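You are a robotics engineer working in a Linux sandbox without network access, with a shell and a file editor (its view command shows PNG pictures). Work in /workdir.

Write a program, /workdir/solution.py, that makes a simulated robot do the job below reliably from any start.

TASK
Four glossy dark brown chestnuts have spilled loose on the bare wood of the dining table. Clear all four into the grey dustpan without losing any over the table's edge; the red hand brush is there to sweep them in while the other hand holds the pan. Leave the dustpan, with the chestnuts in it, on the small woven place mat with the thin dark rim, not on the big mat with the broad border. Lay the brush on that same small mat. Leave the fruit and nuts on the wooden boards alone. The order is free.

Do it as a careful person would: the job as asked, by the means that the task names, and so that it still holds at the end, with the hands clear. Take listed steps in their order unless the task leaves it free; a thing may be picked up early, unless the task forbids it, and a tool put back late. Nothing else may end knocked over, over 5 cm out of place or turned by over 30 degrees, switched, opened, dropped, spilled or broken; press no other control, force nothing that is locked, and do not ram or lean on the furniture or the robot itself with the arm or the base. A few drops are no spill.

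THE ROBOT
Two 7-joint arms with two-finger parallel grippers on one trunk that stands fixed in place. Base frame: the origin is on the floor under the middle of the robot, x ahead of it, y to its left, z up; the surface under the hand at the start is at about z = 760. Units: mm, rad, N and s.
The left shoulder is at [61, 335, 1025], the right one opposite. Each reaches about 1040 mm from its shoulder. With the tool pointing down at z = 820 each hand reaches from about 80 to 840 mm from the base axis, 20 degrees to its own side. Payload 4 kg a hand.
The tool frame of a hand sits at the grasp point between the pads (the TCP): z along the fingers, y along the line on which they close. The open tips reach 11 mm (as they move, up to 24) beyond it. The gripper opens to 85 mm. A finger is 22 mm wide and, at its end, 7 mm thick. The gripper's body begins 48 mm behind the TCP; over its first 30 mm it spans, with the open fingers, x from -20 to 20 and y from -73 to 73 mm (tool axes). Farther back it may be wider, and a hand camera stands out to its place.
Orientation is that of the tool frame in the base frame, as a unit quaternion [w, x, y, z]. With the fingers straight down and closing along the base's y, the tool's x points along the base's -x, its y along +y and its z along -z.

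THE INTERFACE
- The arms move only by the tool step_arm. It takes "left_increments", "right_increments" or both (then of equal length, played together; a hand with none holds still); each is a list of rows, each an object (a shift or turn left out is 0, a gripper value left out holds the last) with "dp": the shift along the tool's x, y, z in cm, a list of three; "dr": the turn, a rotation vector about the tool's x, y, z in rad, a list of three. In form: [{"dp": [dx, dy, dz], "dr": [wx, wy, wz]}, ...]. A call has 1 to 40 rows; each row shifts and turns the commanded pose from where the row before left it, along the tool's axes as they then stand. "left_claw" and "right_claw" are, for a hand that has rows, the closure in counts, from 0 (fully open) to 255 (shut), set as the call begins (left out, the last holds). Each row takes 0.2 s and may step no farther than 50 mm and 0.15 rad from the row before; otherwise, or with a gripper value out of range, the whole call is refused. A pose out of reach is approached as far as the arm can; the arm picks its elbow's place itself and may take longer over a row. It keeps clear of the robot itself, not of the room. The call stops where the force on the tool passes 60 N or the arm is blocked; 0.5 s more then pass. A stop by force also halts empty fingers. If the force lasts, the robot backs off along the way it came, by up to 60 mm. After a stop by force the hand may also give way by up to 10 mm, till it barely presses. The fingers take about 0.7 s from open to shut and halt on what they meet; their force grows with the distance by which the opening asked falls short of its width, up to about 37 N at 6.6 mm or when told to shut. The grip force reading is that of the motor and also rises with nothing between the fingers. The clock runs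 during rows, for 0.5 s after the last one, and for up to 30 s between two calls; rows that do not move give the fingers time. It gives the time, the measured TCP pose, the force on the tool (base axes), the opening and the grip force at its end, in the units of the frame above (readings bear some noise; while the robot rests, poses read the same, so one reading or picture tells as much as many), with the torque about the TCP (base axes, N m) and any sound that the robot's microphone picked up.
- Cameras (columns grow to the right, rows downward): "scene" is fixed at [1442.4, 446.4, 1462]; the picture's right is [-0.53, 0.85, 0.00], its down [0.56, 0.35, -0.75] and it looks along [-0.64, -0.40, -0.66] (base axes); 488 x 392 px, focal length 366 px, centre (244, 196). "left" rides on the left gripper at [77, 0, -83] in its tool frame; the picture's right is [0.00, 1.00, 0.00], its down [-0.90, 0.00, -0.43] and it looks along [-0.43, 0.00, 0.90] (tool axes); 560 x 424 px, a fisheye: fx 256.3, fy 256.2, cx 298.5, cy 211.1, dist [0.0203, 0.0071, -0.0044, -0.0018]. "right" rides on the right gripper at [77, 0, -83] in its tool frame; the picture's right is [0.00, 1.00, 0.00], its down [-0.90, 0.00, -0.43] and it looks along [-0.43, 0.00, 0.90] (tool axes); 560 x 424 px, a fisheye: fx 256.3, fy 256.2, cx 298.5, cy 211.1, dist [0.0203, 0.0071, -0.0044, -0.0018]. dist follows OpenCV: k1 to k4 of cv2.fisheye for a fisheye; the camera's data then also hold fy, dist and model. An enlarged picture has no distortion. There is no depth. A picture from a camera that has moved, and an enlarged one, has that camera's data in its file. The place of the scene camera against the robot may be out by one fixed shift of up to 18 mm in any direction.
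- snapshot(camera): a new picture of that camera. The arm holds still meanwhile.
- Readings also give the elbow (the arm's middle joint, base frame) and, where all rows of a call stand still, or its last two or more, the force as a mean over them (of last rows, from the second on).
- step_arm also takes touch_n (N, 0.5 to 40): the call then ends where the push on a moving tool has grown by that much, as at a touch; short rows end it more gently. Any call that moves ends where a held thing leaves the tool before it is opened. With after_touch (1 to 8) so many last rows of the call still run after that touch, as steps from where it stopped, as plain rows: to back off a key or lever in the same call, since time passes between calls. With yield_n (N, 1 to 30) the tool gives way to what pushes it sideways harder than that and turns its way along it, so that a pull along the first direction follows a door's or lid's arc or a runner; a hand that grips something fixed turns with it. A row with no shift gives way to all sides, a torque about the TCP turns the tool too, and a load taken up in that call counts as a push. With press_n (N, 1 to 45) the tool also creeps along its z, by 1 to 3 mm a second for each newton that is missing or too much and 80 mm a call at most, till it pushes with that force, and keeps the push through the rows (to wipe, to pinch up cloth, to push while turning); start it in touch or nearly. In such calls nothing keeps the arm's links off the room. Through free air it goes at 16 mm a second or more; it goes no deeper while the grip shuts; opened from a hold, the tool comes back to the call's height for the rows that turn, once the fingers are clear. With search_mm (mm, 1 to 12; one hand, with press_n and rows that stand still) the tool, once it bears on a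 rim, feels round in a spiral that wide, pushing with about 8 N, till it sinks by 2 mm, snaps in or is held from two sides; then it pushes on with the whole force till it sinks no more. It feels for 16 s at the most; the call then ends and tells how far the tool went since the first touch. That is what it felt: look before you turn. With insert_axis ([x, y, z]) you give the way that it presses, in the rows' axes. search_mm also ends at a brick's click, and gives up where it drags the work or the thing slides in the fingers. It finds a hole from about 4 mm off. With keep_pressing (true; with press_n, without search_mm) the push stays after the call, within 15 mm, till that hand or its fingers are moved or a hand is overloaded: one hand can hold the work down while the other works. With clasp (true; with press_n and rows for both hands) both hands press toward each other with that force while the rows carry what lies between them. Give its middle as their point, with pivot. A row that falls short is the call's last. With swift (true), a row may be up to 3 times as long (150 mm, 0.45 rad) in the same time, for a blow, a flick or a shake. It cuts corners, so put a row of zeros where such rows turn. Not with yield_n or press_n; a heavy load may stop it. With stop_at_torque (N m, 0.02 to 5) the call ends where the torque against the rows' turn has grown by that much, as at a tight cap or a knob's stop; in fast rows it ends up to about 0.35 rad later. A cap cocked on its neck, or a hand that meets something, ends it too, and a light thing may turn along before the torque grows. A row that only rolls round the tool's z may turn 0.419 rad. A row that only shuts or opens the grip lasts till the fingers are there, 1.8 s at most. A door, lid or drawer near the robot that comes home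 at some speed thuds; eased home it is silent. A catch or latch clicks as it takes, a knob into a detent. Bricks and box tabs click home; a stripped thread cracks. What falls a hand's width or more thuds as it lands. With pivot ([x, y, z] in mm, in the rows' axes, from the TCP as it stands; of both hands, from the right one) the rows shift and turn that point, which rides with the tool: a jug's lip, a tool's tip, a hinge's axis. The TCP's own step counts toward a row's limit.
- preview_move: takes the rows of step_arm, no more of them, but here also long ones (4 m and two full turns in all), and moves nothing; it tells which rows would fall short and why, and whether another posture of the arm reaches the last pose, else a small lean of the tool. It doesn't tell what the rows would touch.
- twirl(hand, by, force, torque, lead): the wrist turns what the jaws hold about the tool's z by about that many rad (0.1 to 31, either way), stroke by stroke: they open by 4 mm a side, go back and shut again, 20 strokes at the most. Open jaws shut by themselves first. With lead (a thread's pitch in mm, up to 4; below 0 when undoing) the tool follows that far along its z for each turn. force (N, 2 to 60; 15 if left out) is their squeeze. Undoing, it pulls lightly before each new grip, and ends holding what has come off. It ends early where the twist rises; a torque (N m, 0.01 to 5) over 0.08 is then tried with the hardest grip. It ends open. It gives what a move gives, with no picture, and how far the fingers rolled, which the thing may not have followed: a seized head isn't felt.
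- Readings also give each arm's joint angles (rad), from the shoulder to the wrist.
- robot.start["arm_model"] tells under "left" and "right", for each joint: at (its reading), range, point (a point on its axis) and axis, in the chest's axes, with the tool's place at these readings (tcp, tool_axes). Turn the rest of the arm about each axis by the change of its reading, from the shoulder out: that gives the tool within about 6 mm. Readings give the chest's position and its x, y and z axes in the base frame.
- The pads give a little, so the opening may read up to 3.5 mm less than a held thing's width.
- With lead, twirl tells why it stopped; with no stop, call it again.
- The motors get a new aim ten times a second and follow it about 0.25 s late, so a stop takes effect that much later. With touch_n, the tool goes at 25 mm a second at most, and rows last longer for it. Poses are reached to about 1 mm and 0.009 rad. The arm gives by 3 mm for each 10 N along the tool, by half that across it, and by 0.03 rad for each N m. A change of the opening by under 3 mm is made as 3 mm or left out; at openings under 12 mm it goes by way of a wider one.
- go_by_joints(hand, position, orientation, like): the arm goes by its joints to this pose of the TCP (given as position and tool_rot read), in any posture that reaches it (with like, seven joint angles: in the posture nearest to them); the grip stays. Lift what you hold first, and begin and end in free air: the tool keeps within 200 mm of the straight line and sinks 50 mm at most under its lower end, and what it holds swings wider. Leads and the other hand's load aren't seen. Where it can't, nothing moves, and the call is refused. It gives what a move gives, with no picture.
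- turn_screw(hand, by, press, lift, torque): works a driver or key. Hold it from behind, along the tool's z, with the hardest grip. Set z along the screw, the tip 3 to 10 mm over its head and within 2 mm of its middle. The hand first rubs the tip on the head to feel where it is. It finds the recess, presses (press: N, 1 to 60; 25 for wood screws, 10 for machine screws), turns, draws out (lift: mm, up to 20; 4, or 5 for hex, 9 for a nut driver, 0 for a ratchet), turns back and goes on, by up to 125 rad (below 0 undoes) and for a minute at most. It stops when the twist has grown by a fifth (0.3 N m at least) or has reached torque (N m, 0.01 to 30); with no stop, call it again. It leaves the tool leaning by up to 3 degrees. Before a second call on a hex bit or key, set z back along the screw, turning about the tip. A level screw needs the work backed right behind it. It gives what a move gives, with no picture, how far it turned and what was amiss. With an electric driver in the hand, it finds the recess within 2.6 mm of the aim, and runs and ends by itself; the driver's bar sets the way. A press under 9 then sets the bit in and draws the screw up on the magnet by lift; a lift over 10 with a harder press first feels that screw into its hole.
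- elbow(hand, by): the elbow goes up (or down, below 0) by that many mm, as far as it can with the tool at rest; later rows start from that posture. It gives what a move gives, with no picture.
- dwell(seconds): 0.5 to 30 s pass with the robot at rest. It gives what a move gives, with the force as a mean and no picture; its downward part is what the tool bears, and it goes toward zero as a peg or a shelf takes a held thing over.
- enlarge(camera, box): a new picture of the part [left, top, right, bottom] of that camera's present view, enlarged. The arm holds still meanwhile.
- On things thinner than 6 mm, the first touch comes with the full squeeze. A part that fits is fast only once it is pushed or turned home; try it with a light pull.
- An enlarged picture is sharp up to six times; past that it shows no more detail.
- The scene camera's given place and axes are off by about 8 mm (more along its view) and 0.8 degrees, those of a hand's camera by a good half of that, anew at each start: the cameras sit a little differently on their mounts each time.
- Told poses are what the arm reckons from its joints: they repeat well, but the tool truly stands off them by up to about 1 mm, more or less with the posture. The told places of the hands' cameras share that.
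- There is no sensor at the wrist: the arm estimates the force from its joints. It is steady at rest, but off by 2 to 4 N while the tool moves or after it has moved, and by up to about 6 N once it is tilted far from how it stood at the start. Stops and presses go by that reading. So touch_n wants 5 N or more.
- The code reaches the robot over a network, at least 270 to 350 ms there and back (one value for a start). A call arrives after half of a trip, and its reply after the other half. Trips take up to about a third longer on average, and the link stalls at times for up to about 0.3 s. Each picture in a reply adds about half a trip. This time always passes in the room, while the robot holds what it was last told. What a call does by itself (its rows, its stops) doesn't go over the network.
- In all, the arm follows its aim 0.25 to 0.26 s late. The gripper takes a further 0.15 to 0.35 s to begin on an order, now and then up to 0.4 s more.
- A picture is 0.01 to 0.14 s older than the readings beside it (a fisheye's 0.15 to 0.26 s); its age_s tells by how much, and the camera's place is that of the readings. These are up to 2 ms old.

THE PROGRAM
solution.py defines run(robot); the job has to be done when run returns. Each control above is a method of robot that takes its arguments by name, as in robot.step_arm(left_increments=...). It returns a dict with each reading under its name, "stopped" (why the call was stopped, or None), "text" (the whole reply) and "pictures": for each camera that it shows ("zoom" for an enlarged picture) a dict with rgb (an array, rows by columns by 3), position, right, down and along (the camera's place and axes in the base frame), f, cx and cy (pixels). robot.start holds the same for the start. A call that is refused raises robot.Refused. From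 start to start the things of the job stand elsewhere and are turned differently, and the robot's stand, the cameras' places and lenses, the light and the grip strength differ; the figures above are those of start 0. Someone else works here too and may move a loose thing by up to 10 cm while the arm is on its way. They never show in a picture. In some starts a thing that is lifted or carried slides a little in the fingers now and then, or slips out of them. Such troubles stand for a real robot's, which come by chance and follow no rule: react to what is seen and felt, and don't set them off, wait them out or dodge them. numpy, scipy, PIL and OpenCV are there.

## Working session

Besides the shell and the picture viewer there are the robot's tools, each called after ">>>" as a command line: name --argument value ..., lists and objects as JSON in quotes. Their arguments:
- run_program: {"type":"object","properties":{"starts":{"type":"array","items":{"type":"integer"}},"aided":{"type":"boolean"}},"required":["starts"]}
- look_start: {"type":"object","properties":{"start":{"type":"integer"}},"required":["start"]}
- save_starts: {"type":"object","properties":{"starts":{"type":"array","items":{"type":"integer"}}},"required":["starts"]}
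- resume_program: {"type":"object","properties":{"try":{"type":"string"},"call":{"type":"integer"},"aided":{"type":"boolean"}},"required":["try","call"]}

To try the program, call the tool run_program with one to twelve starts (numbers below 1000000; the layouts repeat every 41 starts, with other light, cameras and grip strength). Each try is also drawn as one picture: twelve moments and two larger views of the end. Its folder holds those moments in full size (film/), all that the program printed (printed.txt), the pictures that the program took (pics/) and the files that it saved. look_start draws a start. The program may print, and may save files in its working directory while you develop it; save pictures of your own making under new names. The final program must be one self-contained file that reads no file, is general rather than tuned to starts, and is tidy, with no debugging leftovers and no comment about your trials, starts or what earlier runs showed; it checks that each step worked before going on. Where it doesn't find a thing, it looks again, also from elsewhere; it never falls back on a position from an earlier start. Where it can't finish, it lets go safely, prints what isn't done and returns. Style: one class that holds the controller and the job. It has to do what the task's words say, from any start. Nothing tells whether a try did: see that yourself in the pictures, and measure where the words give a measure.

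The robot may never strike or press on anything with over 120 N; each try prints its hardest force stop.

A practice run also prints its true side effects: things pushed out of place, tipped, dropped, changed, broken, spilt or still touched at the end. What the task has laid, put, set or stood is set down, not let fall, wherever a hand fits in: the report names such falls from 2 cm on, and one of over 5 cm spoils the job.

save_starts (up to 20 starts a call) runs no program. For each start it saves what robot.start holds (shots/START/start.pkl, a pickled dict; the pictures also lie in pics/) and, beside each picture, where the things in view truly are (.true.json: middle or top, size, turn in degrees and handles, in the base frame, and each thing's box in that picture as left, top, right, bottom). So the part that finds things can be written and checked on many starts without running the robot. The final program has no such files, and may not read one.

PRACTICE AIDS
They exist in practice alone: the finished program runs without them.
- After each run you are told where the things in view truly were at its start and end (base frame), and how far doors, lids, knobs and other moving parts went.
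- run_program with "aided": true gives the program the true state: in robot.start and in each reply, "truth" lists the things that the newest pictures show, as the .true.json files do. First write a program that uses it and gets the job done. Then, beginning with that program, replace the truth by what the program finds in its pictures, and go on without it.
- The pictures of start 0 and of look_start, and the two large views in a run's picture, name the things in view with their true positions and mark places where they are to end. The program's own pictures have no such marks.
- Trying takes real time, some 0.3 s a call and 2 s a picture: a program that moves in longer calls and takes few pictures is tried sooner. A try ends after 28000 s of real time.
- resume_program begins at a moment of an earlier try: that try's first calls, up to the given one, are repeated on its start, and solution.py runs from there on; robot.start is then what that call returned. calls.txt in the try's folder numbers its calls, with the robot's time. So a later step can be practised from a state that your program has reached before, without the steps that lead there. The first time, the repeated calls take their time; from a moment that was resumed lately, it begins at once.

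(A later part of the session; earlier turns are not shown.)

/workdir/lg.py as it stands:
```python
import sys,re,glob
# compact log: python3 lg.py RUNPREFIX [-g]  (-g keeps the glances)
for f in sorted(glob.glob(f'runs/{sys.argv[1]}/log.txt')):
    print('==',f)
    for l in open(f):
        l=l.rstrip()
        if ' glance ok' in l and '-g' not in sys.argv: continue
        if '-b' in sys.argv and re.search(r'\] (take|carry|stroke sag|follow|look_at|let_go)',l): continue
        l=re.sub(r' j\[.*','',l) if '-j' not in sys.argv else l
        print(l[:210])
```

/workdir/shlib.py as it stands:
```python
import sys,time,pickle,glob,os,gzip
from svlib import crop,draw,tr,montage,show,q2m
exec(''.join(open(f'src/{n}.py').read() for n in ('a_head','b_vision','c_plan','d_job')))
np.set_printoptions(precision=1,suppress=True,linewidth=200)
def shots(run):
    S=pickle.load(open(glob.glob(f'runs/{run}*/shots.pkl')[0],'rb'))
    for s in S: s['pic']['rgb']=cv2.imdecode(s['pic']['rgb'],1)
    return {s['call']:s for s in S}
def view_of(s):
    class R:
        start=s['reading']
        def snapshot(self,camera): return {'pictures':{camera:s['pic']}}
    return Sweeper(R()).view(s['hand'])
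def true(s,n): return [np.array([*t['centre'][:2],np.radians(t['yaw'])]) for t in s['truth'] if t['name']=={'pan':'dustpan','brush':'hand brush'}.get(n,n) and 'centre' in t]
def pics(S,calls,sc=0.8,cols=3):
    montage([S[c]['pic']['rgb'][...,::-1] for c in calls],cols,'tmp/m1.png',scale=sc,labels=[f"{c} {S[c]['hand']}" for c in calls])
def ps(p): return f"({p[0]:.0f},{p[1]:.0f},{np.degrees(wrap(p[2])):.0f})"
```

```bash
cd /workdir; python3 lg.py 015_start1036 -g | cut -c1-190 | head -40; python3 lg.py 015_start1046 -g | cut -c1-200 | head -32
```

```text
== runs/015_start1036/log.txt
[37 c19] survey pan(993,-206,-180) brush(967,-5,173) nuts (602,-315) (788,-285) (738,-542) (725,-178) load  mat(864,226,0) edge(540,4,0)
   plan_sweep #0  26s
[37 c19] follow b.p.Pb
[71 c20] take brush:r(100, 0)-0.8(967,-5,173)
[79 c24] glance ok  (790,-285) (602,-315) (738,-542) (725,-178) load  Ebrush(-6,-4,0.4 z799 t0) Enuts 7 5 9 5
[89 c28] glance ok  (790,-285) (602,-315) (738,-542) (725,-178) load  Ebrush(-6,-0,0.5 z799 t0) Enuts 7 5 9 5
[105 c33] carry brush (725,-50,-135)(650,-150,-90)(675,-350,-90) sag 2.6
[111 c35] take pan:r(20, 121)-0.75(993,-206,-180)
[125 c39] glance ok  (790,-285) (602,-315) (738,-542) (725,-178) load  Epan(-4,-4,0.7 z792 t0) Enuts 7 5 9 5
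[136 c43] glance ok  (790,-285) (602,-315) (738,-542) (725,-178) load  Epan(-5,-0,-0.1 z792 t0) Enuts 7 5 9 5
[151 c48] carry pan (1000,-200,-180)(975,-75,-180)(800,75,-165)(675,75,-105) sag 1.0
[161 c51] take pan:l(-85, 0)+0.75(676,75,-105)
[172 c55] glance ok  (725,-178) (790,-285) (602,-315) (738,-542) load  Epan(-3,-1,0.5 z796 t1) Enuts 5 7 5 9
[182 c59] glance ok  (725,-178) (790,-285) (602,-315) (738,-542) load  Epan(-3,-1,-0.5 z796 t1) Enuts 5 7 5 9
[191 c64] carry pan (702,35,-75) sag 0.5
[191 c64] take brush:r(-45, 0)+0.3(675,-351,-90)
[202 c68] glance ok  (602,-325) (788,-295) (735,-550) (725,-178) load  Ebrush(9,3,0.8 z799 t0) Enuts 7 9 8 5
[210 c72] glance ok  (602,-325) (788,-295) (735,-550) (725,-178) load  Ebrush(7,-0,-0.0 z799 t0) Enuts 7 9 8 5
[223 c77] carry brush (775,-350,-30)(775,-350,0)(743,-352,15) sag 0.3
[223 c79] glance ok  (788,-282) (725,-178) (735,-550) (602,-325) load  Epan(-3,-0,0.3 z795 t1) Ebrush(7,0,0.0 z799 t0) Enuts 6 5 8 7
[223 c79] stroke IN 2 cost 394 (743,-352,15)->(669,-74,15)
[251 c88] carry brush (703,-200,15) sag 0.1
[251 c88] stroke sag 0.1
[251 c90] glance ok  (735,-550) (602,-325) load (70,-37) (62,-1) Epan(-3,-1,0.2 z795 t1) Ebrush(7,-1,-0.1 z799 t0) Enuts 8 7
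[251 c90] follow bP
[269 c95] carry brush (775,-250,15)(775,-275,30)(675,-375,30)(575,-375,-15)(531,-361,-15) sag 0.1
[278 c100] carry pan (688,-5,-105) sag 2.2
[278 c102] glance ok  (605,-318) (735,-550) load (69,-7) (77,-44) Epan(-3,-0,0.2 z794 t1) Ebrush(7,-0,-0.2 z800 t0) Enuts 6 8
[278 c102] stroke IN 1 cost 632 (531,-361,-15)->(605,-83,-15)
[306 c111] carry brush (573,-208,-15) sag 0.1
[306 c111] stroke sag 0.1
[306 c113] glance ok  (735,-550) load (70,-39) (44,0) (73,0) Epan(-3,-0,0.2 z794 t1) Ebrush(7,0,-0.1 z799 t0) Enuts 8
[306 c113] follow bP
[323 c118] carry brush (645,-603,0) sag 0.2
[335 c123] carry pan (705,-218,-90) sag -1.0
[335 c125] glance ok  (735,-540) load (42,-7) (74,-44) (74,-4) Epan(-3,-1,0.2 z792 t0) Ebrush(7,0,-0.1 z799 t0) Enuts 7
[335 c125] stroke IN 1 cost 626 (645,-603,0)->(645,-316,0)
[362 c134] carry brush (646,-445,0) sag 0.2
[362 c134] stroke sag 0.2
== runs/015_start1046/log.txt
[38 c19] survey pan(879,-279,-176) brush(749,-42,4) nuts (545,-280) (515,-78) (545,-360) (628,-282) load  mat(806,234,0) edge(488,0,0)
   plan_sweep #0  25s
[38 c19] follow b.bbP.Pb
[59 c20] take brush:r(-45, 0)+0.3(749,-42,4)
[70 c24] glance ok  (520,-78) (628,-282) (545,-280) (545,-360) load  Ebrush(4,3,-1.0 z799 t0) Enuts 7 10 9 10
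[80 c28] glance ok  (520,-78) (628,-282) (545,-280) (545,-360) load  Ebrush(5,-0,-0.1 z799 t0) Enuts 7 10 9 10
[120 c33] carry brush (675,-100,60) sag 1.5
[126 c35] take brush:r(-45, 0)-0(676,-101,60)
[140 c39] glance ok  (630,-292) (518,-85) (550,-285) (545,-360) load  Ebrush(-2,-2,-0.0 z799 t0) Enuts 0 2 6 10
[148 c43] glance ok  (518,-85) (630,-292) (550,-285) (545,-360) load  Ebrush(-2,-0,-0.9 z799 t0) Enuts 2 0 6 10
[161 c48] carry brush (600,-100,120)(575,-150,135)(566,-168,150) sag -0.9
[173 c54] carry brush (550,-275,150) sag 13.8
[185 c59] carry brush (600,-100,120) sag 3.8
[190 c61] follow bbP.Pb
[190 c61] take brush:r(-45, 0)-0(600,-100,120)
[206 c65] glance ok  (632,-292) (550,-290) (548,-370) (518,-85) load  Ebrush(-3,-3,-0.5 z799 t0) Enuts 3 5 2 2
[215 c69] glance ok  (632,-292) (550,-290) (548,-370) (518,-85) load  Ebrush(-4,-0,-0.3 z799 t0) Enuts 3 5 2 2
[226 c74] carry brush (575,-150,135)(569,-176,150) sag 1.2
[237 c80] carry brush (550,-275,135) sag 14.1
[248 c85] carry brush (600,-100,120) sag 4.4
[253 c87] follow bbP.Pb
[253 c87] take brush:r(-45, 0)-0(600,-101,120)
[267 c91] glance CHANGED  (632,-290) (548,-292) (548,-370) (518,-85) load  Ebrush(-2,-21,5.0 z790 t173) Enuts 3 4 2 209
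[267 c91] follow p.pB.B
[267 c91] take pan:r(20, 121)-0.4(879,-279,-176)
[286 c96] glance ok  (632,-290) (548,-292) (548,-370) (518,-85) load
[297 c100] glance ok  (632,-290) (548,-292) (548,-370) (518,-85) load
[310 c105] carry pan (875,-325,120)(825,-350,75)(750,-425,60) sag 2.2
[315 c107] take pan:r(-85, 0)+0.35(751,-424,60)
[330 c111] glance ok  (548,-365) (632,-288) (548,-288) (518,-85) load
[340 c115] glance ok  (548,-365) (632,-288) (548,-288) (518,-85) load
```

```bash
cd /workdir; python3 lg.py 015_start1036 -g | cut -c1-190 | tail -n +41; awk '$1>=136 && $1<=170' runs/015_start1036/moves.txt | cut -c1-130; awk '$1>=74 && $1<=90' runs/015_start1046/moves.txt | cut -c1-130; python3 - <<'EOF'
from shlib import *
S=shots('015_start1046')
pics(S,[39,65,69,91,96,max(S)-3])
for c in (65,69,91): print(c,[(t['name'][:6],np.round(t['centre']).tolist(),round(t['yaw']),t.get('tilt')) for t in S[c]['truth'] if t['name'] in('hand brush','chestnut') and 'centre' in t])
EOF
```

```text
[362 c136] glance ok   load (67,-42) (34,-4) (62,31) (69,1) Epan(-3,-1,0.2 z792 t0) Ebrush(7,-0,-0.0 z799 t0) Enuts
[362 c136] follow P.b.
[386 c142] carry pan (914,206,0) sag -0.5
[414 c151] carry brush (650,175,75)(664,226,75) sag -0.7
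[422 c153] let_go
[455 c172] survey pan(973,306,-25) brush(665,229,75) nuts  load (67,22) (69,-41) (44,-5) (69,-13) mat(934,351,154) edge(540,4,0)
[455 c172] follow B.
[467 c173] take brush:l(-45, 0)+0.3(665,229,75)
[478 c177] glance ok   load (67,22) (69,-41) (44,-5) (69,-13) Ebrush(0,-1,0.4 z800 t3) Enuts
[486 c181] glance ok   load (67,22) (69,-41) (44,-5) (69,-13) Ebrush(0,0,-0.4 z800 t3) Enuts
[499 c187] carry brush (732,438,64) sag 5.0
[504 c189] let_go
[537 c208] survey pan(973,306,-25) brush(735,438,64) nuts  load (67,22) (68,-44) (42,-6) (68,-10) mat(934,351,154) edge(540,4,0)
[537 c208] END real 2502s pictures 58 mem 496 go_by_joints 250 snapshot 185 step_arm 1211 preview_move 73
138 368.0 r8.1 left 3  [706.0, -133.4, 813.3] F [-0.2, 2.2, -1.3] [0.36, -0.21, -0.23] 22.0 
139 377.8 r46.0 left 40  [809.7, 180.0, 814.5] F [-0.1, -2.3, -3.3] [0.19, 0.22, 0.34] 22.0 
140 380.8 r15.3 left 5  [828.4, 206.5, 815.1] F [0.4, -1.7, -2.5] [0.16, 0.46, 0.26] 22.0 
141 382.8 r9.4 left 3  [829.6, 206.3, 814.7] F [-0.1, -1.7, -0.3] [0.29, 0.32, 0.14] 22.0 
142 385.6 r13.4 left 11 6 [830.8, 206.1, 806.5] F [-1.1, -1.8, 1.7] [0.32, -0.08, 0.13] 22.0 stopped in row 9 (left hand): the for
143 389.1 r12.4 left 5  [828.5, 207.2, 804.5] F [-0.6, -1.5, 0.4] [0.23, -0.11, 0.31] 61.6 
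144 391.5 r7.6 left 7  [828.5, 207.6, 1020.7] F [-0.5, -3.0, 1.1] [0.54, 0.07, 0.51] 61.6 
147 399.2 r5.0 right 3  [600.6, -445.5, 833.3] F [-0.9, 1.3, -3.1] [-0.13, 0.27, -0.26] 22.0 
148 409.1 r37.9 right 40  [650.2, 183.8, 835.1] F [-0.4, 1.0, 0.9] [-0.01, 0.13, -0.19] 22.0 
149 410.3 r4.7 right 1  [650.6, 184.1, 834.9] F [0.0, 0.4, -1.0] [0.31, 0.03, -0.07] 22.0 
150 411.9 r6.6 right 2  [651.3, 183.6, 833.6] F [-0.7, 1.1, 1.4] [0.04, -0.15, -0.16] 22.0 
151 414.5 r11.7 right 11 6 [651.3, 183.8, 824.3] F [0.7, 0.3, -1.2] [0.13, -0.03, -0.01] 22.0 stopped in row 8 (right hand): the f
152 417.1 r8.6 right 5  [650.2, 183.5, 824.0] F [0.4, 0.4, 0.9] [0.01, -0.03, 0.01] 61.9 
153 421.5 r11.5 right 7  [601.8, 147.4, 1020.2] F [1.7, 0.3, 0.0] [0.09, 0.29, -0.01] 61.9 
158 434.3 r7.0 left 9  [458.6, 0.1, 1120.1] F [0.0, -0.1, 1.3] [0.12, -0.08, -0.3] 61.6 
161 438.9 r7.1 left 6  [534.6, -205.7, 1121.0] F [-0.8, -0.2, 1.3] [0.23, -0.15, -0.02] 61.6 
164 444.4 r9.6 left 11  [759.3, 155.5, 1119.5] F [-0.6, -1.8, 0.9] [0.25, -0.01, -0.04] 61.6 
167 450.3 r8.9 left 12  [722.5, 614.6, 1120.9] F [-0.5, -1.7, -0.5] [0.25, 0.18, -0.04] 61.6 
170 454.6 r6.7 left 8  [439.2, 689.9, 1120.8] F [-1.4, -2.5, -0.5] [0.44, -0.15, 0.06] 61.6 
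74 225.6 r7.8 right 12 6 [607.9, -197.5, 823.2] F [1.8, -0.2, -2.0] [0.01, 0.25, 0.08] 21.6 stopped in row 9 (right hand): the for
76 228.3 r7.2 right 5  [607.9, -198.3, 851.1] F [1.1, 0.0, -3.3] [-0.07, 0.02, -0.1] 21.6 
77 230.8 r7.9 right 8  [582.1, -306.9, 850.7] F [2.2, -0.6, -2.4] [-0.03, 0.23, 0.05] 21.6 
78 232.6 r6.4 right 4  [583.1, -306.0, 837.6] F [2.2, -0.5, 4.1] [0.25, 0.19, 0.04] 21.6 
79 234.8 r8.4 right 14 6 [584.6, -304.4, 836.6] F [1.5, -0.4, -2.8] [-0.05, 0.16, 0.01] 21.6 stopped in row 5 (right hand): the fo
80 236.6 r5.5 right 13 6 [585.3, -304.4, 836.1] F [1.7, 0.2, -1.6] [0.03, 0.18, 0.1] 21.6 stopped in row 4 (right hand): the force
82 239.3 r6.2 right 5  [584.3, -304.5, 864.3] F [1.5, 0.3, -2.8] [-0.1, 0.1, -0.04] 21.6 
83 243.2 r13.8 right 13  [622.4, -139.3, 864.2] F [0.6, 1.1, -2.7] [-0.31, 0.07, 0.08] 21.6 
84 245.0 r5.6 right 4  [622.7, -139.9, 846.9] F [1.9, 0.8, -4.2] [-0.18, 0.15, 0.23] 21.6 
85 248.4 r10.8 right 12 6 [622.8, -139.5, 826.4] F [1.7, 0.4, -2.1] [-0.22, 0.18, 0.26] 21.6 
86 250.9 r8.8 right 5  [622.6, -139.0, 826.3] F [1.4, 0.5, -0.8] [-0.02, 0.18, 0.09] 62.4 
87 253.1 r7.0 right 6  [623.1, -139.7, 1020.7] F [2.7, -0.9, -0.8] [0.2, 0.43, 0.11] 62.4 
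89 265.4 r4.4 right 2  [622.2, -138.6, 981.7] F [2.4, -0.7, -0.2] [0.22, 0.43, 0.04] 62.4 
90 267.3 r6.4 right 5  [622.3, -138.8, 981.8] F [2.4, -0.7, -0.2] [0.21, 0.43, 0.04] 62.4 
65 [('chestn', [516.0, -83.0, 769.0], -76, 0), ('chestn', [630.0, -292.0, 770.0], -106, 0), ('chestn', [545.0, -291.0, 769.0], -163, 0), ('chestn', [546.0, -370.0, 769.0], 74, 0), ('hand b', [608.0, -92.0, 799.0], 123, 0)]
69 [('chestn', [516.0, -83.0, 769.0], -76, 0), ('chestn', [630.0, -292.0, 770.0], -106, 0), ('chestn', [545.0, -291.0, 769.0], -163, 0), ('chestn', [546.0, -370.0, 769.0], 74, 0), ('hand b', [610.0, -90.0, 799.0], 123, 0)]
91 [('chestn', [-378.0, -1259.0, 11.0], 96, 167), ('chestn', [630.0, -292.0, 770.0], -106, 0), ('chestn', [544.0, -292.0, 769.0], -162, 0), ('chestn', [546.0, -370.0, 769.0], 74, 0), ('hand b', [547.0, -136.0, 790.0], 129, 173)]
```

View /workdir/tmp/m1.png

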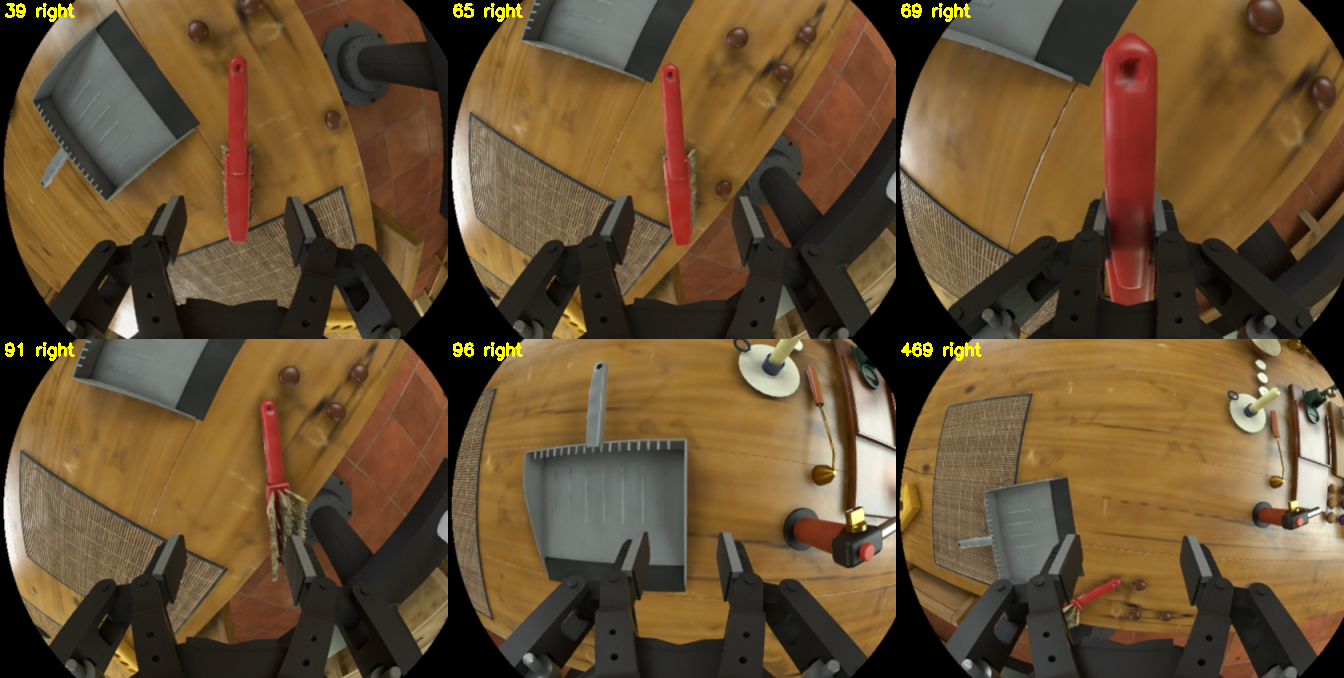

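View /workdir/runs/015_start1036/film.png

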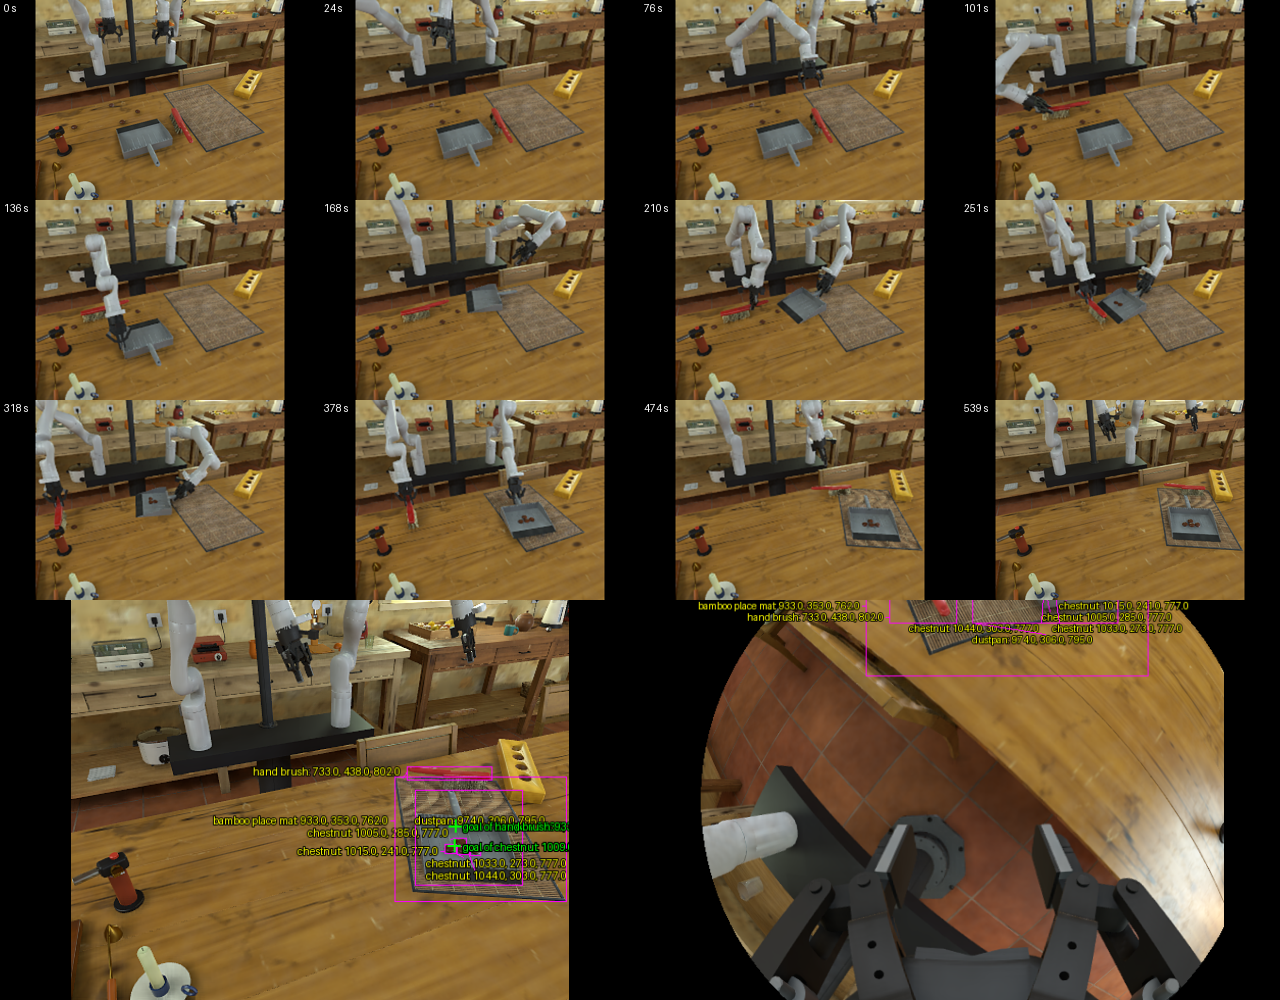

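```bash
cd /workdir && wc -l src/*.py && cat src/a_head.py src/d_job.py
```

```text
  140 src/a_head.py
  346 src/b_vision.py
  648 src/c_plan.py
  427 src/d_job.py
   76 src/z_debug.py
 1637 total
"""Sweep four chestnuts into the dustpan, then leave pan and brush on the small mat.

Lengths are in mm and angles in rad. A thing's place is (x, y, yaw) in the base frame.
In a thing's own frame x points from the handle to the lip or head, and z is the
height above the table.
"""
import contextlib
import re
from types import SimpleNamespace

import cv2
import numpy as np
from scipy import ndimage, sparse
from scipy.sparse.csgraph import dijkstra
from scipy.spatial import cKDTree
from scipy.spatial.transform import Rotation

TABLE = 760.0
HANDS = ("left", "right")
CHESTNUTS = 4
NUT_RADIUS = 17.0
MAT_SIZE = np.array([550.0, 370.0])
MAT_HEIGHT = 3.0
WOOD_HUE = 0.41
PAN_LIP, PAN_BACK, PAN_SIDE = 171.5, -43.0, 122.5
PAN_SAFE = 104.0       # a chestnut nearer to the lip than this is not yet in the pan

# The top view: a grid on the table's plane, rows along x and columns along y.
CELL = 2.5
COARSE = 10.0
ORIGIN = np.array([0.0, -1300.0])
SHAPE = (560, 1040)
GRID = ORIGIN + CELL * np.moveaxis(np.indices(SHAPE), 0, -1).astype(np.float32)
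COARSE_GRID = GRID[::4, ::4]


# ---------------------------------------------------------------- geometry

def turn(vector):
    return Rotation.from_rotvec(vector).as_matrix()


def wrap(angle):
    return (angle + np.pi) % (2 * np.pi) - np.pi


def heading(yaw):
    return np.stack([np.cos(yaw), np.sin(yaw)], -1)


def length(vectors):
    return np.linalg.norm(vectors, axis=-1)


def nearest(points, others):
    """How far each point is from the nearest of the others, seen from above."""
    return length(points[..., None, :2] - others[:, :2]).min(-1, initial=1e4)


def to_base(places, points):
    """Points (m, 2 or more) of a thing's frame, for places (..., 3), as (..., m, 2 or more)."""
    places, points = np.asarray(places, float), np.asarray(points, float)
    c, s = np.cos(places[..., 2:]), np.sin(places[..., 2:])
    out = np.broadcast_to(points, places.shape[:-1] + points.shape).copy()
    out[..., 0] = places[..., :1] + c * points[:, 0] - s * points[:, 1]
    out[..., 1] = places[..., 1:2] + s * points[:, 0] + c * points[:, 1]
    return out


def to_local(place, points):
    """Base points (..., 2) in the frame of a place; the two broadcast."""
    place = np.asarray(place, float)
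    d = np.asarray(points, float)[..., :2] - place[..., :2]
    c, s = np.cos(place[..., 2]), np.sin(place[..., 2])
    return np.stack([c * d[..., 0] + s * d[..., 1], c * d[..., 1] - s * d[..., 0]], -1)


def box(x0, x1, half, z0, z1, rise=0.0):
    """Corners of a bar along x whose x0 end stands higher by rise."""
    return np.array([(x, y, z + rise * (x == x0)) for x in (x0, x1) for y in (-half, half)
                     for z in (z0, z1)], float)


def mirrored(points):
    points = np.array(points, float)
    other = points.copy()
    other[:, 1] *= -1
    return np.concatenate([points, other])


def on_side(points, side):
    """The standing brush's points after it has toppled; side is where its bristles point."""
    return np.stack([points[:, 0], side * (39 - points[:, 2]), 18 + side * points[:, 1]], -1)


def cell_of(points, cell=CELL):
    return (np.asarray(points)[..., :2] - ORIGIN) / cell


def sample(grid, points, cell=CELL):
    """The grid's values at base points; beyond it, those of its border."""
    index = np.rint(cell_of(points, cell)).astype(int)
    return grid[..., np.clip(index[..., 0], 0, grid.shape[-2] - 1),
                np.clip(index[..., 1], 0, grid.shape[-1] - 1)]


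def fill(grid, points, value, cell=CELL, corner=0):
    """Paint the convex hull of base points into a grid."""
    corners = np.rint((cell_of(points, cell) - corner)[:, ::-1] * 16).astype(np.int32)
    cv2.fillConvexPoly(grid, cv2.convexHull(corners), value, shift=4)


def ramp(value, low, high):
    return np.clip((value - low) / (high - low), 0, 1)


def disc(radius):
    return cv2.getStructuringElement(cv2.MORPH_ELLIPSE, (2 * radius + 1, 2 * radius + 1))


# What the cameras see of the things: convex parts, back to front, each with its colour.
PAN_RIM = mirrored([(PAN_LIP, PAN_SIDE, 2), (0, PAN_SIDE, 52), (PAN_BACK, PAN_SIDE, 55)])
PAN_FOOT = mirrored([(PAN_LIP, PAN_SIDE, 0), (PAN_BACK, PAN_SIDE, 0)])
PAN_HANDLE = box(-170, -38, 11, 34, 50, rise=14)
BRUSH_PARTS = [("bristle", box(-16, 136, 19, 0, 48)),
               ("red", mirrored([(x, y, z) for x, y in ((-21, 16), (100, 16), (141, 11))
                                 for z in (51, 61)])),
               ("red", box(-137, -10, 9.5, 53, 66, rise=8))]
LOOKS = {
    "pan": [("shaded", np.concatenate([PAN_RIM, PAN_FOOT])), ("grey", PAN_RIM),
            ("grey", PAN_HANDLE)],
    "walls": [("grey", np.array([(PAN_LIP, y, 0), (0, y, 52), (PAN_BACK, y, 55), (PAN_BACK, y, 0)]))
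              for y in (-PAN_SIDE, PAN_SIDE)] + [("grey", box(PAN_BACK, PAN_BACK, PAN_SIDE, 0, 55)),
                                                 ("grey", PAN_HANDLE)],
    "chestnut": [("brown", box(-14, 14, 14, 0, 19))],
    "mat": [("woven", box(-275, 275, 185, 0, 3))],
    "brush": BRUSH_PARTS,
    "brush, bristles left": [(c, on_side(p, 1)) for c, p in BRUSH_PARTS],
    "brush, bristles right": [(c, on_side(p, -1)) for c, p in BRUSH_PARTS],
}


# ---------------------------------------------------------------- the job

TRAVEL = 1020.0        # height at which an empty hand goes from place to place
LOW, HIGH = 11.0, 28.0  # how far a carried thing is lifted, and how far over a chestnut
OPENING = 40.0         # how much wider than a grip the fingers open
PARKED = {"left": (1.1, 520), "right": (-1.1, 520)}
LOOKOUTS = [(0, 500), (-0.7, 520), (-0.85, 720), (-0.25, 720), (0.4, 720), (0.75, 520)]


def lookout(hand, azimuth, radius):
    """A pose from which the hand's camera looks straight down."""
    return np.array([*(SHOULDER[hand][:2] + radius * heading(azimuth)), 1120]), upright(azimuth, 0.4)


def within_reach(hand, position, rotation):
    """The pose, shifted toward the shoulder or away from it as far as the arm needs."""
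    outward = (position - WRIST * rotation[:, 2] - SHOULDER[hand]) * [1, 1, 0]
    shifts = np.arange(-200, 201, 5.0)
    spots = position + shifts[:, None] * outward / length(outward)
    slack = posture(hand, spots, rotation)[3]
    return spots[np.argmax(np.minimum(slack, 12) - 0.01 * np.abs(shifts))], rotation


def joints_near(hand, position, rotation):
    """Rough joint angles of the posture with the elbow up."""
    wrist, elbow, roll, _ = posture(hand, position, rotation)
    upper, fore = (elbow - SHOULDER[hand]) / UPPER_ARM, (wrist - elbow) / length(wrist - elbow)
    azimuth = np.arctan2(*(wrist - SHOULDER[hand])[1::-1])
    radial = np.append(heading(azimuth), 0)
    lean = [np.arctan2(link @ radial, link[2]) % (2 * np.pi) for link in (fore, rotation[:, 2])]
    lift = np.arctan2(upper @ radial, upper[2])
    sign = 1 if hand == "right" else -1
    return [sign * azimuth, lift, 0, lean[0] - lift, 0, lean[1] - lean[0], sign * roll]


class Sweeper:
    """Moves the arms, keeps track of what lies on the table, and does the job."""

    def __init__(self, robot):
        self.robot = robot
        self.reading = robot.start
        self.scene = None
        self.things = {}
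        self.refused = []
        self.misses = np.zeros((0, 2))

    # ------------------------------------------------------------ arms

    def pose(self, hand):
        w, x, y, z = self.reading[hand + "_tool_rot"]
        return (np.array(self.reading[hand + "_position"], float),
                Rotation.from_quat([x, y, z, w]).as_matrix())

    def held_by(self, hand):
        return next((t for t in self.things.values() if t.grip and t.grip.hand == hand), None)

    def rows(self, hand, poses, step=45.0, swing=0.14):
        position, rotation = self.pose(hand)
        rows = []
        for spot, axes in poses:
            spin = Rotation.from_matrix(rotation.T @ axes).as_rotvec()
            count = int(max(length(spot - position) / step, length(spin) / swing)) + 1
            for _ in range(count):
                rows.append({"dp": ((spot - position) @ rotation / count / 10).tolist(),
                             "dr": (spin / count).tolist()})
                rotation = rotation @ turn(spin / count)
            position = spot
        return rows

    def play(self, rows, **options):
        """Play rows for one hand or both; tells whether they were stopped."""
        count = max(map(len, rows.values())) + 1
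        for first in range(0, count, 40):
            self.reading = self.robot.step_arm(**options, **{
                hand + "_increments": (own + [{}] * count)[first:min(first + 40, count)]
                for hand, own in rows.items()})
            self.follow_grips()
            if self.reading["stopped"]:
                return True
        return False

    def follow_grips(self):
        """Held things go with the hands, unless they have slipped out."""
        for name, thing in self.things.items():
            if thing.grip:
                position, rotation = self.pose(thing.grip.hand)
                yaw = np.arctan2(rotation[0, 1], -rotation[1, 1]) - thing.grip.yaw
                thing.place = in_frame([*position[:2], yaw], *-thing.grip.point[:2], 0)
                if self.reading[thing.grip.hand + "_finger_gap"] < 0.35 * thing.grip.width:
                    thing.grip = None
                    raise RuntimeError(f"the {name} slipped out of the fingers")

    def move(self, hand, poses, step=45.0, swing=0.14, **options):
        stopped = self.play({hand: self.rows(hand, poses, step, swing)}, **options)
        position, rotation = self.pose(hand)
        if stopped or length(position - poses[-1][0]) > 12 or np.trace(
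                rotation.T @ poses[-1][1]) < 2.99:
            raise RuntimeError(f"the {hand} hand didn't get there: {self.reading['stopped']}")

    def check_reach(self, thing, poses):
        """Make sure that the arm can take a held thing through poses.

        An arm that has wound itself up may do better with a new grip; else the pose is ruled out.
        """
        hand, poses = thing.grip.hand, poses[::-1][::len(poses) // 30 + 1][::-1]
        text = self.robot.preview_move(**{hand + "_increments": self.rows(hand, poses, 1e4, 9)})["text"]
        miss = re.search(r"fall short\D*(\d+)", text)
        if miss:
            if thing.carries < 2:
                self.refused.append((hand, *poses[min(int(miss.group(1)), len(poses)) - 1]))
            raise RuntimeError(f"the {hand} arm can't take the {thing.grip.name} that way")

    def set_fingers(self, hand, gap):
        self.play({hand: [{}] * 4}, **{hand + "_claw": int(np.clip(3 * (85 - gap), 0, 255))})

    def rise(self, hand):
        position, rotation = self.pose(hand)
        if position[2] < TRAVEL - 20:
            self.play({hand: self.rows(hand, [
                within_reach(hand, position + [0, 0, 60], rotation),
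                within_reach(hand, np.append(position[:2], TRAVEL), rotation)])})

    def travel(self, hand, position, rotation):
        """Take an empty hand to a pose through the free air above all things."""
        self.rise(hand)
        above = within_reach(hand, np.append(position[:2], max(position[2], TRAVEL)), rotation)[0]
        x, y, z, w = Rotation.from_matrix(rotation).as_quat().tolist()
        self.reading = self.robot.go_by_joints(
            hand=hand, position=above.tolist(), orientation=[w, x, y, z],
            like=[float(angle) for angle in joints_near(hand, above, rotation)])
        if length(self.pose(hand)[0] - position) > 12:
            self.move(hand, [within_reach(hand, position, rotation)])

    def make_room(self, hand):
        """Park the other hand at its side, unless it holds something."""
        other = HANDS[hand == "left"]
        parked = lookout(other, *PARKED[other])
        if not self.held_by(other) and length(self.pose(other)[0] - parked[0]) > 30:
            self.travel(other, *parked)

    # ------------------------------------------------------------ looking

    def view(self, hand):
        other = HANDS[hand == "left"]
        arm = arm_balls(other, *self.pose(other), self.reading[other + "_finger_gap"],
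                        np.array(self.reading[other + "_elbow"], float))
        picture = self.robot.snapshot(camera=hand)["pictures"][hand]
        return make_view(picture, arm * [1, 1, 1, 1.35] + [0, 0, TABLE, 0],
                         (*self.pose(hand), self.reading[hand + "_finger_gap"]))

    def look_around(self, lookouts):
        for hand in HANDS:
            self.rise(hand)
        for hand in HANDS[::-1] if self.pose("right")[0][1] > -150 else HANDS:
            self.travel(hand, *lookout(hand, *lookouts[0]))
        views = [self.view(hand) for hand in HANDS]
        for spot in lookouts[1:]:
            self.play({hand: self.rows(hand, [lookout(hand, *spot)]) for hand in HANDS})
            views += [self.view(hand) for hand in HANDS]
        return views

    def look_at(self, point):
        hand = min(HANDS, key=lambda hand: length(point - SHOULDER[hand][:2]))
        offset = point - SHOULDER[hand][:2]
        self.make_room(hand)
        self.travel(hand, *lookout(hand, np.arctan2(offset[1], offset[0]),
                                   np.clip(length(offset) - 20, 290, 740)))
        return self.view(hand)

    def survey(self):
        """With empty hands, find the table's edge, the things and all that is in the way."""
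        views = self.look_around(LOOKOUTS)
        edge = find_edge(views)
        wanted = ((to_local(edge, COARSE_GRID)[..., 0] > -180) & (length(COARSE_GRID) < 1050)
                  & (COARSE_GRID[..., 0] > np.where(np.abs(COARSE_GRID[..., 1]) < 450, 220, 120)))
        for _ in range(4):
            thin = wanted & (sum(view.weight[::4, ::4] for view in views) < 0.6)
            if thin.sum() < 100:
                break
            point = COARSE_GRID.reshape(-1, 2)[cv2.blur(np.float32(thin), (35, 35)).argmax()]
            views.append(self.look_at(point))
            wanted &= length(COARSE_GRID - point) > 200
        for again in (True, False):
            mat, fits = find_mat(views), {name: find_thing(views, name) for name in OTHER}
            missing = [name for name, found in {"mat": mat, **fits}.items() if found is None]
            if not missing:
                self.things = {name: SimpleNamespace(look=fit.look, place=fit.place, grip=None,
                                                     load=np.zeros((0, 2)))
                               for name, fit in fits.items()}
                self.scene = SimpleNamespace(edge=find_edge(views), mat=mat, refused=self.refused,
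                                             nuts=np.zeros((0, 2)))
                if self.count_chestnuts(views) or not again:
                    break
            if not again:
                raise RuntimeError("can't find the " + " or the ".join(missing))
            views += self.look_around([(0.2, 420), (-0.45, 400), (-0.55, 740), (0.1, 740), (0.8, 720)])
        self.scene.field = obstacle_field(find_heights(
            views, self.scene.edge,
            [(thing.look, thing.place) for thing in self.things.values()] + [("mat", mat)]
            + [("chestnut", (*nut, 0)) for nut in self.scene.nuts]))

    def count_chestnuts(self, views):
        """Bring the chestnuts up to date; tells whether all are accounted for."""
        scene, pan, brush = self.scene, self.things["pan"], self.things["brush"]
        score, support, load = find_chestnuts(views, pan.place, brush)
        pan.load = pan.load if load is None else load
        score[(to_local(scene.edge, GRID)[..., 0] < 5) | (length(GRID) > 1150)] = 0
        found = peaks(score, 0.4, 10)
        found = found[(length(found[:, None, :2] - self.misses) < 15).sum(1) < 2]
        found[:, 2] += 0.15 * (nearest(found[:, :2], scene.nuts) < 30)
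        found = found[np.argsort(-found[:, 2])]
        for nut in scene.nuts[sample(support, scene.nuts) < 0.45]:
            found[length(found[:, :2] - nut) < 28, :2] = nut
        hidden = scene.nuts[(sample(support, scene.nuts) < 0.2) & (nearest(scene.nuts, found) > 30)]
        count = max(CHESTNUTS - len(pan.load) - len(hidden), (found[:, 2] > 0.7).sum())
        scene.nuts = np.concatenate([found[found[:, 2] > 0.48][:count, :2], hidden])
        return len(scene.nuts) + len(pan.load) >= CHESTNUTS

    def glance(self, **names):
        """Look at things, each by the hand that is over it; tells whether all is where it was."""
        views, same = [self.view(hand) for hand in names.values()], True
        for name, view in zip(names, views):
            thing = self.things[name]
            fit = refine([view], thing.look, thing.place)
            if thing.grip:
                if fit.quality < 0.6 or (name == "pan" and way_between(fit.place, thing.place) > 25):
                    raise RuntimeError(f"the {name} has shifted in the fingers")
                continue
            if fit.quality < 0.6 or way_between(fit.place, thing.place) > 25:
                fit, same = find_thing(views, name), False
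            if fit is None:
                raise RuntimeError(f"the {name} isn't where it was")
            thing.look, thing.place = fit.look, fit.place
        before = self.scene.nuts
        known = len(before) + len(self.things["pan"].load)
        if not self.count_chestnuts(views) and known >= CHESTNUTS:
            raise RuntimeError("a chestnut isn't where it was")
        return same and (nearest(self.scene.nuts, before) < 25).all()

    # ------------------------------------------------------------ handling

    def ground(self, thing, places):
        """The height of what a thing would stand on at places."""
        foot = to_base(places, PAN_FOOT if thing.look == "pan" else BODIES[thing.look].foot)
        return MAT_HEIGHT * (on_mat(self.scene, foot).max(-1) > 0)

    def held_pose(self, thing, place, lift, pitch=0.0):
        """The hand's pose for a thing lifted that far off the table, its front raised by pitch."""
        position, rotation = tool_pose(thing.grip, place, thing.sag + lift)
        return position, turn(np.append(-pitch * heading(place[2] + np.pi / 2), 0)) @ rotation

    def take(self, grip):
        """Grip a thing; tells whether it was still where the plan had it."""
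        thing, hand = self.things[grip.name], grip.hand
        position, rotation = tool_pose(grip, thing.place)
        self.travel(hand, position - 110 * rotation[:, 2] + [0, 0, 50], rotation)
        self.set_fingers(hand, grip.width + OPENING)
        if not self.glance(**{grip.name: hand}):
            return False
        position, rotation = tool_pose(grip, thing.place, self.ground(thing, thing.place))
        self.move(hand, [within_reach(hand, position + [0, 0, 55], rotation)])
        self.move(hand, [(position, rotation)], 5, touch_n=8)
        self.set_fingers(hand, 0)
        if not 0.5 * grip.width < self.reading[hand + "_finger_gap"] < grip.width + 6:
            self.set_fingers(hand, grip.width + OPENING)
            raise RuntimeError(f"the fingers missed the {grip.name}")
        thing.grip, thing.sag, thing.carries = changed(grip), 0.0, 0
        self.follow_grips()
        return self.glance(**{grip.name: hand})

    def carry(self, thing, path):
        """Carry a thing along a path, just off the table but clear of chestnuts, and set it down."""
        hand, loaded = thing.grip.hand, len(thing.load) > 0
        places = trace(np.concatenate([[thing.place], path[1:]]), 12.0 if loaded else 18.0)
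        balls = to_base(places, BODIES[thing.look].balls)
        over = (nearest(balls, self.scene.nuts) - balls[..., 3]).min(-1) < NUT_RADIUS + 10
        lifts = np.where(ndimage.maximum_filter1d(over, 5), HIGH, LOW)
        pitch = 0.035 if loaded else 0.01
        poses = [self.held_pose(thing, place, lift, pitch) for place, lift in zip(places, lifts)]
        self.check_reach(thing, poses)
        self.move(hand, poses[:1], 8)
        self.move(hand, poses)
        thing.carries += 1
        self.set_down(thing)

    def set_down(self, thing):
        """Lower a thing till the table bears it, and feel whether it still sits right in the hand."""
        hand, ground = thing.grip.hand, self.ground(thing, thing.place)
        pitch = -0.02 * (thing.look == "pan")
        self.move(hand, [self.held_pose(thing, thing.place, LOW, pitch)], 8, 0.03)
        lowest = self.held_pose(thing, thing.place, ground - 10, pitch)
        for _ in range(2):
            self.play({hand: self.rows(hand, [lowest], 2)}, touch_n=6)
            sag = self.pose(hand)[0][2] - TABLE - ground - thing.grip.point[2]
            if sag < thing.sag + 3:
                break
        thing.sag = sag

    def release(self, thing):
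        grip, thing.grip = thing.grip, None
        self.set_fingers(grip.hand, grip.width + OPENING)
        self.rise(grip.hand)

    def follow(self, legs):
        """Go through the legs of a plan; tells whether the plan held to its end."""
        for leg in legs:
            thing = self.things[leg.grip.name]
            if thing.grip and not same_grip(thing.grip, leg.grip):
                self.release(thing)
            self.make_room(leg.grip.hand)
            if not thing.grip and not self.take(leg.grip):
                return False
            if way_between(trace(leg.path), thing.place).max() > 5:
                self.carry(thing, leg.path)
            slid = abs(thing.sag) > 8 and not leg.leave
            if slid:
                self.find_rest(thing)
            if slid or leg.leave:
                self.release(thing)
            if slid:
                print(f"Taking the {leg.grip.name} anew, as it has slid in the fingers.")
                return False
        return True

    # ------------------------------------------------------------ sweeping

    def stroke(self, way, taken):
        """Push the chestnuts along with the bristles just off the table, and draw the brush back."""
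        brush, pan = self.things["brush"], self.things["pan"]
        hand, face = brush.grip.hand, BODIES[brush.look].face
        places = line(brush.place, way.stroke[-1], 5.0)
        inside = PAN_LIP + face - to_local(pan.place, places)[:, 0] if way.inside else -100
        lifts = 3 + np.maximum(ndimage.maximum_filter1d(self.ground(brush, places), 7),
                               ramp(inside, -25, 5) * (4 + self.ground(pan, pan.place)))
        poses = [self.held_pose(brush, place, lift) for place, lift in zip(places, lifts)]
        self.check_reach(brush, poses)
        self.move(hand, poses[:1])
        self.move(hand, poses, touch_n=15)
        nuts, self.scene.nuts = self.scene.nuts[taken], self.scene.nuts[~taken]
        nuts += way.direction * ((brush.place[:2] - nuts) @ way.direction + face + 13)[:, None]
        if way.inside:
            pan.load = np.concatenate([pan.load, to_local(pan.place, nuts)])
            self.carry(brush, plan_draw_out(self.scene, self.things)[0].path)
        else:
            self.carry(brush, places[[-1, -7]])
            self.scene.nuts = np.concatenate([self.scene.nuts, nuts])

    def sweep(self):
        """Plan and make one stroke; tells whether there was a way to do so."""
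        if not self.follow(plan_draw_out(self.scene, self.things)):
            return True
        plan = (plan_sweep(self.scene, self.things)
                or plan_sweep(changed(self.scene, field=self.scene.field + 15), self.things))
        if plan is None:
            return False
        way, legs = plan
        aims = self.scene.nuts[way.taken]
        if not self.follow(legs) or not self.glance(pan=way.pan_grip.hand, brush=way.grip.hand):
            return True
        if (nearest(aims, self.scene.nuts) > 18).any():
            return True
        self.stroke(way, nearest(self.scene.nuts, aims) <= 18)
        self.glance(pan=way.pan_grip.hand, brush=way.grip.hand)
        missed = self.scene.nuts[nearest(self.scene.nuts, aims) < 12]
        if len(missed):
            self.misses = np.concatenate([self.misses, missed])
            raise RuntimeError("the brush didn't move what looks like a chestnut")
        return True

    def let_go(self):
        """Set down whatever the hands hold, where it can stand, and lift them clear."""
        for name in ("brush", "pan"):
            thing = self.things.get(name)
            for step in (self.find_rest, self.set_down, self.release):
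                if thing and thing.grip:
                    with contextlib.suppress(RuntimeError, self.robot.Refused):
                        step(thing)
        for hand in HANDS:
            self.rise(hand)

    def find_rest(self, thing):
        """Carry a held thing to where it can be left."""
        if thing.grip.name == "brush":
            for leg in plan_draw_out(self.scene, self.things):
                self.carry(thing, leg.path)
        for leg in plan_rest(self.scene, self.things, thing.grip.name) or []:
            self.carry(thing, leg.path)

    def undone(self):
        """What the last survey shows is left to do."""
        if self.scene is None:
            return ["the things weren't found"]
        left = [f"the {name} isn't on the small mat" for name, thing in self.things.items()
                if mat_margin(self.scene, thing.look, thing.place) < 0]
        loose = max(CHESTNUTS - len(self.things["pan"].load), len(self.scene.nuts))
        return left + [f"{loose} of the chestnuts not in the pan"] * (loose > 0)

    def work(self):
        for _ in range(30):
            if not len(self.scene.nuts) or not self.sweep():
                break
        for _ in range(6):
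            if self.follow(plan_draw_out(self.scene, self.things)):
                legs = plan_tidy(self.scene, self.things)
                if legs is None:
                    raise RuntimeError("there is no way to the mat")
                if self.follow(legs):
                    break

    def run(self):
        for _ in range(10):
            try:
                self.survey()
                if not self.undone():
                    print("Done: the pan with the chestnuts and the brush are on the small mat.")
                    return
                self.work()
            except (RuntimeError, self.robot.Refused) as trouble:
                print(f"Looking again, as {trouble}.")
            self.let_go()
        print("Not done: " + "; ".join(self.undone() or ["the end wasn't checked"]) + ".")


def run(robot):
    Sweeper(robot).run()
```

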